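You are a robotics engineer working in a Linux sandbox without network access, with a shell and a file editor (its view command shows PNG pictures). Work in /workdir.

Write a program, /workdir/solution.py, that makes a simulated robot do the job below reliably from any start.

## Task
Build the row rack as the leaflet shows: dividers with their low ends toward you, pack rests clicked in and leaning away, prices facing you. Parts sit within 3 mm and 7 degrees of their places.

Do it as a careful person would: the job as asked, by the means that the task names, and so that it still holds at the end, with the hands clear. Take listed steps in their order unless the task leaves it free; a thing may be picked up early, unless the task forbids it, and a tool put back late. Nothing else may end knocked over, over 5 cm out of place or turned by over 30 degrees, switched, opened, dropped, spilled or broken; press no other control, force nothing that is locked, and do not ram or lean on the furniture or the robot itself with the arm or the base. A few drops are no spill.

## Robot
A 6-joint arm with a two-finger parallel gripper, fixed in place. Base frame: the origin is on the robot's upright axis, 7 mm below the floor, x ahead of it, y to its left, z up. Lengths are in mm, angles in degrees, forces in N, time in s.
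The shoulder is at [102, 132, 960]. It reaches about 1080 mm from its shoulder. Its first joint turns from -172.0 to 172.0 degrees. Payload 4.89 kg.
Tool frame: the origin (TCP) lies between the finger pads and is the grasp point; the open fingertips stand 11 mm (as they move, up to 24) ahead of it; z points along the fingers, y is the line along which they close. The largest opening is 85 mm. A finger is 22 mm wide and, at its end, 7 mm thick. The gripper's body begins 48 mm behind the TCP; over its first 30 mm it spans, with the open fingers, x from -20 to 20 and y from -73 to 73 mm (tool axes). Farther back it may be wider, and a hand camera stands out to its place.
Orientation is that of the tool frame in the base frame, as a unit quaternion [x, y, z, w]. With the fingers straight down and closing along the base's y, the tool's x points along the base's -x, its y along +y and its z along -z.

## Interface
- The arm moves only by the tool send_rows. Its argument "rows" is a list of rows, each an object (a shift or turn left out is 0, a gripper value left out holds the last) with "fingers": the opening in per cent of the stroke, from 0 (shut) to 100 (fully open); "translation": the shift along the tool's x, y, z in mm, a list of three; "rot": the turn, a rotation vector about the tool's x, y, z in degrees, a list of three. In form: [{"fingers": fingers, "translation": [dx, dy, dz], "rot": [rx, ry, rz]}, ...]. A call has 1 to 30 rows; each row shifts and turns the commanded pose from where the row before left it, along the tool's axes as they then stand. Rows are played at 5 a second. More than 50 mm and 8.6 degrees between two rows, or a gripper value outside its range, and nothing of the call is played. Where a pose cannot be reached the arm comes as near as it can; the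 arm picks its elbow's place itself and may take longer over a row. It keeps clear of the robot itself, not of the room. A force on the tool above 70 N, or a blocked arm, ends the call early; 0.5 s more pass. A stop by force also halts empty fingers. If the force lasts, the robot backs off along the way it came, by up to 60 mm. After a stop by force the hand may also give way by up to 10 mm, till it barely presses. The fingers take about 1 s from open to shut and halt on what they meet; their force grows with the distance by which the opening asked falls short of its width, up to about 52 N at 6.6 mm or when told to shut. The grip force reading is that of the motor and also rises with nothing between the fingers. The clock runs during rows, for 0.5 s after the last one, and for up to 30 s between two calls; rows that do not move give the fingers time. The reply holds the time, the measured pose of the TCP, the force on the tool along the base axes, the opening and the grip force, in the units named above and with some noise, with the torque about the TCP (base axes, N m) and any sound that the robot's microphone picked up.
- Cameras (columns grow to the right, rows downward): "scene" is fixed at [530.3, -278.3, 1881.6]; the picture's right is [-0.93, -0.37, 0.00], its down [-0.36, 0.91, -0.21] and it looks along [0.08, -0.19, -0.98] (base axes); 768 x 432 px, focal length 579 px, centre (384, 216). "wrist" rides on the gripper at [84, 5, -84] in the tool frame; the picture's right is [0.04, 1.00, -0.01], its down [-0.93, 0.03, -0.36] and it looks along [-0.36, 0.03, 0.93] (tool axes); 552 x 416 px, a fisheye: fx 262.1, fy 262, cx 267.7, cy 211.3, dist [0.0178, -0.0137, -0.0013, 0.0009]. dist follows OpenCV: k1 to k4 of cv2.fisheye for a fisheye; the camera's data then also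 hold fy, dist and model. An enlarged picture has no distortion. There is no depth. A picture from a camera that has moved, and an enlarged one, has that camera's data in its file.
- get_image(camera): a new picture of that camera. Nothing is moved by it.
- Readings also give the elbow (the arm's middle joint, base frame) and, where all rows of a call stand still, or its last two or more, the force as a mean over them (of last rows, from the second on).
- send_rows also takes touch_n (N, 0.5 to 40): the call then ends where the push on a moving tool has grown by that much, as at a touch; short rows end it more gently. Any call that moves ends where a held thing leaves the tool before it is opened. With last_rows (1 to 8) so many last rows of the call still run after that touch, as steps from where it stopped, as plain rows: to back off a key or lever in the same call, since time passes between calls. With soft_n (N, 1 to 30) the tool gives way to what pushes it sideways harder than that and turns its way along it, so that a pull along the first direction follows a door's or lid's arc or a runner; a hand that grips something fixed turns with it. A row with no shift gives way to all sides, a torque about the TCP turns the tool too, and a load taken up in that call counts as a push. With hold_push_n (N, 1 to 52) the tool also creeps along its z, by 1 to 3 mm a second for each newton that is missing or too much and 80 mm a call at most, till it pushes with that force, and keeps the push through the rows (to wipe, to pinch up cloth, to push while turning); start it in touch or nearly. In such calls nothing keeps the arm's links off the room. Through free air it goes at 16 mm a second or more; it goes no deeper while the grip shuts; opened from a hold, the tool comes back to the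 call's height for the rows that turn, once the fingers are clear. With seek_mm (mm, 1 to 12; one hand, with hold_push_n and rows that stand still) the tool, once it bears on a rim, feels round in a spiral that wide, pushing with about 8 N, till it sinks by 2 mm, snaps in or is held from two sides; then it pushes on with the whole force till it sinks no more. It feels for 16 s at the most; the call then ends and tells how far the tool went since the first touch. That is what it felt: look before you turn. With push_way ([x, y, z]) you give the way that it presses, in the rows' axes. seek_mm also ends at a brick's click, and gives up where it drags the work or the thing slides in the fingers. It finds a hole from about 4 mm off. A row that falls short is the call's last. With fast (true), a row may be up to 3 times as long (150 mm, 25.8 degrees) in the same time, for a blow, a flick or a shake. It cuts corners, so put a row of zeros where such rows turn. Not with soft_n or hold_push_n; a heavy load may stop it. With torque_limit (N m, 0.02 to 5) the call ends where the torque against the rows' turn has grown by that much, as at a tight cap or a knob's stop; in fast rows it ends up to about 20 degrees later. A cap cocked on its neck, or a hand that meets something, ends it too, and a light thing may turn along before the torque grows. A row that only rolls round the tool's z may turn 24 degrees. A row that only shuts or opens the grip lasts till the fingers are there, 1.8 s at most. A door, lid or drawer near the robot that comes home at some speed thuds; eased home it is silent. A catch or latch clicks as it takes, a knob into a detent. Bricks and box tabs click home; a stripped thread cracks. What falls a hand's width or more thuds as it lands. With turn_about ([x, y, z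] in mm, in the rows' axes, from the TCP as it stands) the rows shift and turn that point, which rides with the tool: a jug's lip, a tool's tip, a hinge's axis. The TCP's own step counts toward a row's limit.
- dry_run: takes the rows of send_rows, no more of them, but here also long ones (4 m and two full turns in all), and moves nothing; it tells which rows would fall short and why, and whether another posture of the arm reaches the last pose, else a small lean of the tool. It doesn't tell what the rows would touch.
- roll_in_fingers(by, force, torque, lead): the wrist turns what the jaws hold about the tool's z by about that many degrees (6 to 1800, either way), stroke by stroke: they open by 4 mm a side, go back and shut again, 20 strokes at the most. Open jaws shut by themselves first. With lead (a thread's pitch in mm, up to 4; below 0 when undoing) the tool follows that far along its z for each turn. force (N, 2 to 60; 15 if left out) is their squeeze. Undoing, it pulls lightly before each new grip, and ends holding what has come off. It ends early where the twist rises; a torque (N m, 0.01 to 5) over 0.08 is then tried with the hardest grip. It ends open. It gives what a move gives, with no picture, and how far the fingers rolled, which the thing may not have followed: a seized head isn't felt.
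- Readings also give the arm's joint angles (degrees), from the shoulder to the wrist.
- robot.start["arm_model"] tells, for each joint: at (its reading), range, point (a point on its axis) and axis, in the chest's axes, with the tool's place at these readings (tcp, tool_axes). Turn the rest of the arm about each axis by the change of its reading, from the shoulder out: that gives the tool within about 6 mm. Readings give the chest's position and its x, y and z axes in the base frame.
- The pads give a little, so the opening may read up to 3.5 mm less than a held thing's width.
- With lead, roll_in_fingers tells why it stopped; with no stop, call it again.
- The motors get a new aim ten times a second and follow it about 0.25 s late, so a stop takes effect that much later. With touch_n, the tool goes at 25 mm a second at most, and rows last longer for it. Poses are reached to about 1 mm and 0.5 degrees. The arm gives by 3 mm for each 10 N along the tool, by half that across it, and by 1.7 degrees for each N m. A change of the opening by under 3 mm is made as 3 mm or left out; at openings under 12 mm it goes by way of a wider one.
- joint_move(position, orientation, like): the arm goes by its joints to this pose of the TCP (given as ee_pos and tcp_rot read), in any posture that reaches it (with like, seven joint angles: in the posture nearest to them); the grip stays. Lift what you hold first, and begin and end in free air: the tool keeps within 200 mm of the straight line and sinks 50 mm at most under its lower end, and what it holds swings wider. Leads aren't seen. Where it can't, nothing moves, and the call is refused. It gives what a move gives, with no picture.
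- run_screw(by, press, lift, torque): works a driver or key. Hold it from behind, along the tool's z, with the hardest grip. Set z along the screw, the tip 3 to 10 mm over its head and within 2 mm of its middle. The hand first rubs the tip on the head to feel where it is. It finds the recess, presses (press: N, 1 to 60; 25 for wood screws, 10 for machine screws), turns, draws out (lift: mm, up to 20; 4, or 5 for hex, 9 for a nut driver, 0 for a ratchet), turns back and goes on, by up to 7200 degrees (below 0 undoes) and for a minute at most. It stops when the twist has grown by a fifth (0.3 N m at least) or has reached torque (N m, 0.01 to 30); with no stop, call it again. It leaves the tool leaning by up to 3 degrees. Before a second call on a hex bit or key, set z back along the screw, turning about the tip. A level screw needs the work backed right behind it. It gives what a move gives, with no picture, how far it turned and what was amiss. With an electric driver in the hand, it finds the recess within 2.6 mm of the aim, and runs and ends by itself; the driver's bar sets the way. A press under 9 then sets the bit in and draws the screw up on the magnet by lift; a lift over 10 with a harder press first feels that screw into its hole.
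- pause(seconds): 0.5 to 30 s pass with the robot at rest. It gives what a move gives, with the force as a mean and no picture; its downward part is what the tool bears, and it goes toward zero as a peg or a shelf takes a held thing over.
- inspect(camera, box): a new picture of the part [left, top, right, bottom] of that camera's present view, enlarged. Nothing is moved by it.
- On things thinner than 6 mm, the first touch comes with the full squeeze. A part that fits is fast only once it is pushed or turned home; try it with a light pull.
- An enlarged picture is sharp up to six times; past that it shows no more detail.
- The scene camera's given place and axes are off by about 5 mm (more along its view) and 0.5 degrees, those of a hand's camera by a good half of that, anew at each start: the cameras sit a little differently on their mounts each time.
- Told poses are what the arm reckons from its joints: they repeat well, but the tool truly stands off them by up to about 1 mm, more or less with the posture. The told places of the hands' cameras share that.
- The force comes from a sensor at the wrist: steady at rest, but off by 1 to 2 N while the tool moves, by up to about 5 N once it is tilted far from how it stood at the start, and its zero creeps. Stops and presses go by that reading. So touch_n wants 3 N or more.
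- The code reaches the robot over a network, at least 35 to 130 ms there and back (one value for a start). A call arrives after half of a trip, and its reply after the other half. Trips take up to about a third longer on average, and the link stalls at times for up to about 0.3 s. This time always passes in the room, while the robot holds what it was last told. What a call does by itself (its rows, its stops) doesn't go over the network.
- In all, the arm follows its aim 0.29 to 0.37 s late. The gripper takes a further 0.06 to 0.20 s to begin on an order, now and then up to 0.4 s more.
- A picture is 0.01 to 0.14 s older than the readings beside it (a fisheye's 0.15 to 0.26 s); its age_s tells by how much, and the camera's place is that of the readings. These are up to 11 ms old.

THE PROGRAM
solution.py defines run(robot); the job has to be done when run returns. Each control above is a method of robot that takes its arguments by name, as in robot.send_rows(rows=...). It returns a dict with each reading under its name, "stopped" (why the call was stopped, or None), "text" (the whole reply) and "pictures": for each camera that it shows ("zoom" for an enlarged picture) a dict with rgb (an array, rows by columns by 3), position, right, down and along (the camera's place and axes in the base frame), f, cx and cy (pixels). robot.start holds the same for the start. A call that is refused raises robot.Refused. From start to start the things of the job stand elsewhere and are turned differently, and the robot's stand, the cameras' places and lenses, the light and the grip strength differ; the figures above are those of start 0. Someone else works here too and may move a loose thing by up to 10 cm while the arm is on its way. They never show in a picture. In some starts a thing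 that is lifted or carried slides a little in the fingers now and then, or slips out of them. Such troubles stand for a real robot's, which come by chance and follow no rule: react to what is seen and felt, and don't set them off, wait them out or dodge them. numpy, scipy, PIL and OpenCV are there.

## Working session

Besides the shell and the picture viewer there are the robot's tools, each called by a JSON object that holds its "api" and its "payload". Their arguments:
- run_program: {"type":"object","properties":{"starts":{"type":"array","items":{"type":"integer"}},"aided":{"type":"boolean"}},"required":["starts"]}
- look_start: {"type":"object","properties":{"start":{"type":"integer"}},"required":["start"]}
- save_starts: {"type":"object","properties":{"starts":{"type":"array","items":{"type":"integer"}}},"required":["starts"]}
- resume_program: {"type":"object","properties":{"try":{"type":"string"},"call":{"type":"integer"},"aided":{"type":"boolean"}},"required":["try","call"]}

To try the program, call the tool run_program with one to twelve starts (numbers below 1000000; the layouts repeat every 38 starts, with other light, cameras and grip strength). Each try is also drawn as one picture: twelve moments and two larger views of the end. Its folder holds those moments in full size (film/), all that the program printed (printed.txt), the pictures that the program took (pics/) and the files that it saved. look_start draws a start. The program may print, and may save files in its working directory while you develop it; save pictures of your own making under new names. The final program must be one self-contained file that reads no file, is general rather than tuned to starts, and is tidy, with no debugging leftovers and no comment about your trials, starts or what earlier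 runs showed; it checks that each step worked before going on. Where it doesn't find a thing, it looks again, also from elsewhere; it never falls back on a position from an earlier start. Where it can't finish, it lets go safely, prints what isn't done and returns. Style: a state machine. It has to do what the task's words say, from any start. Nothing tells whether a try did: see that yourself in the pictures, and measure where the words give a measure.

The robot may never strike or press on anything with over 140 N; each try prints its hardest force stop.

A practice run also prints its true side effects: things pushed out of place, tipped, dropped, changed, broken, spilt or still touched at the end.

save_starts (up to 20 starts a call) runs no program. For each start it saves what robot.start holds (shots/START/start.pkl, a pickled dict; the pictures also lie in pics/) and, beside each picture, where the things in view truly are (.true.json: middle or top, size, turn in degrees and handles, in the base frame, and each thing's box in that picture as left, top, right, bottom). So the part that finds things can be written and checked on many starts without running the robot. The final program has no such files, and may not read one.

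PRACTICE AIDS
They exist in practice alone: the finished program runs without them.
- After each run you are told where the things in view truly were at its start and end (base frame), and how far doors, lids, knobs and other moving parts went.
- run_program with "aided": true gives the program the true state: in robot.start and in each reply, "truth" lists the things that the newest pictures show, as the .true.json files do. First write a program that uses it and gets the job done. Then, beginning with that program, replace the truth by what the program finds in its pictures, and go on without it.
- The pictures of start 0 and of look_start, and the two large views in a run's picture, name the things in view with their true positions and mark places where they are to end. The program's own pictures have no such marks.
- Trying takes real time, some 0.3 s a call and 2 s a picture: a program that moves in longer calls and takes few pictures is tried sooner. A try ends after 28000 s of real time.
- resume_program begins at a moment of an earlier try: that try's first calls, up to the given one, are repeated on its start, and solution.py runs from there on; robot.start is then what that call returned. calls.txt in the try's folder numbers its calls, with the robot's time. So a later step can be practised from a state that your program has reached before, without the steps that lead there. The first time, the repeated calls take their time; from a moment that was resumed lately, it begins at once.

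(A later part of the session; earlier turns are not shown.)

View /tmp/m.png

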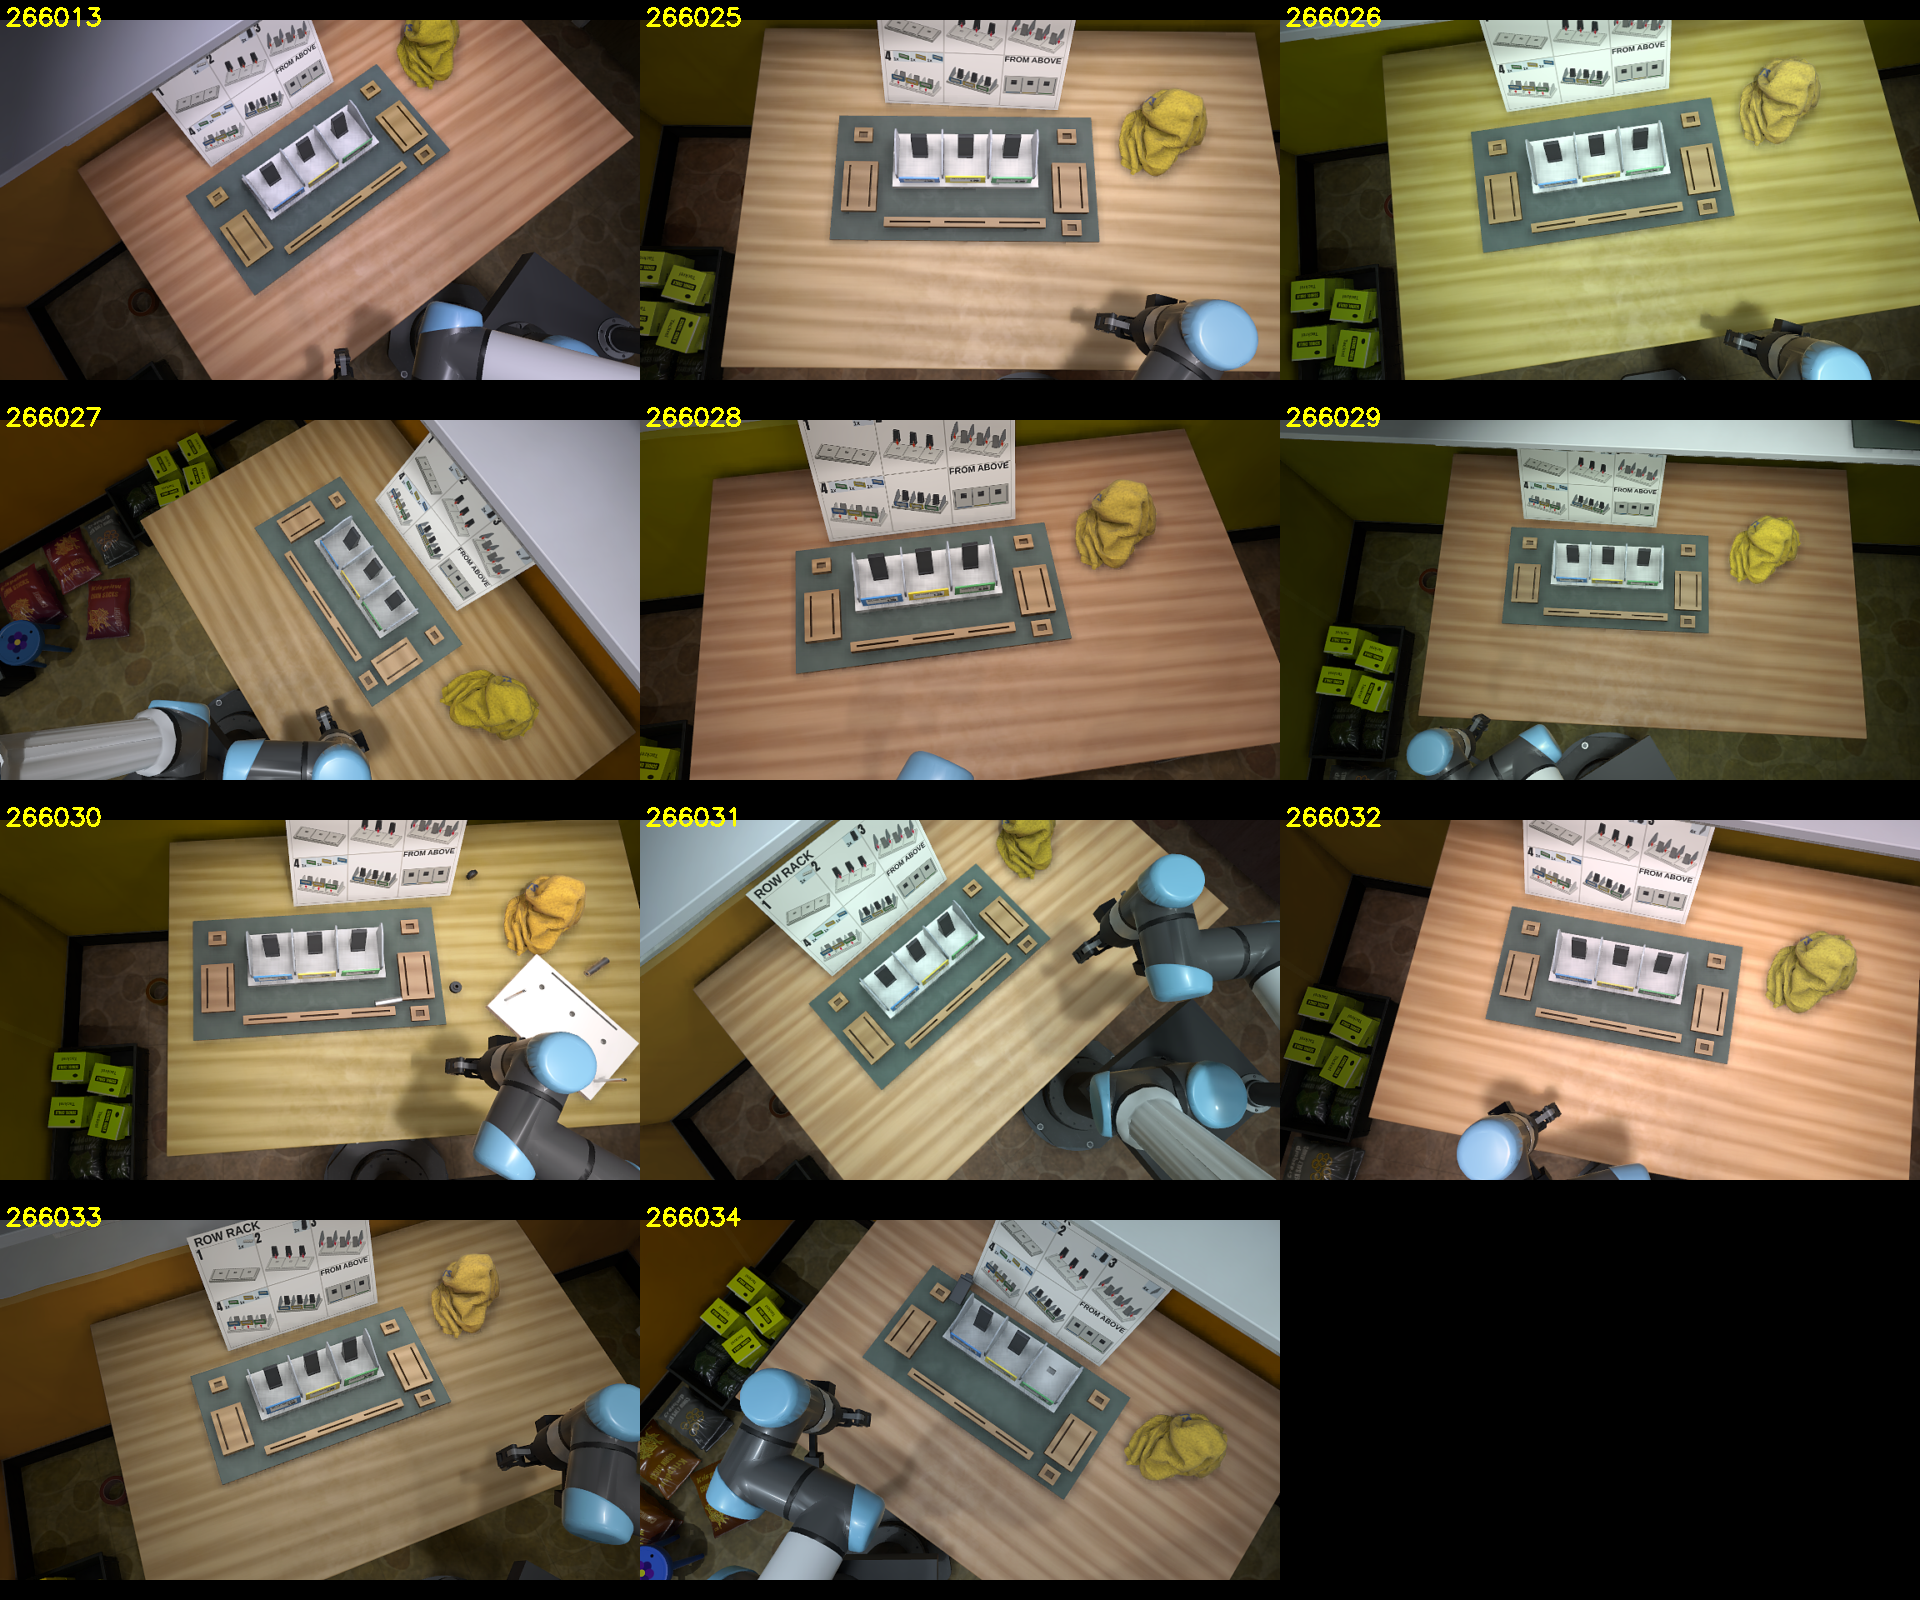

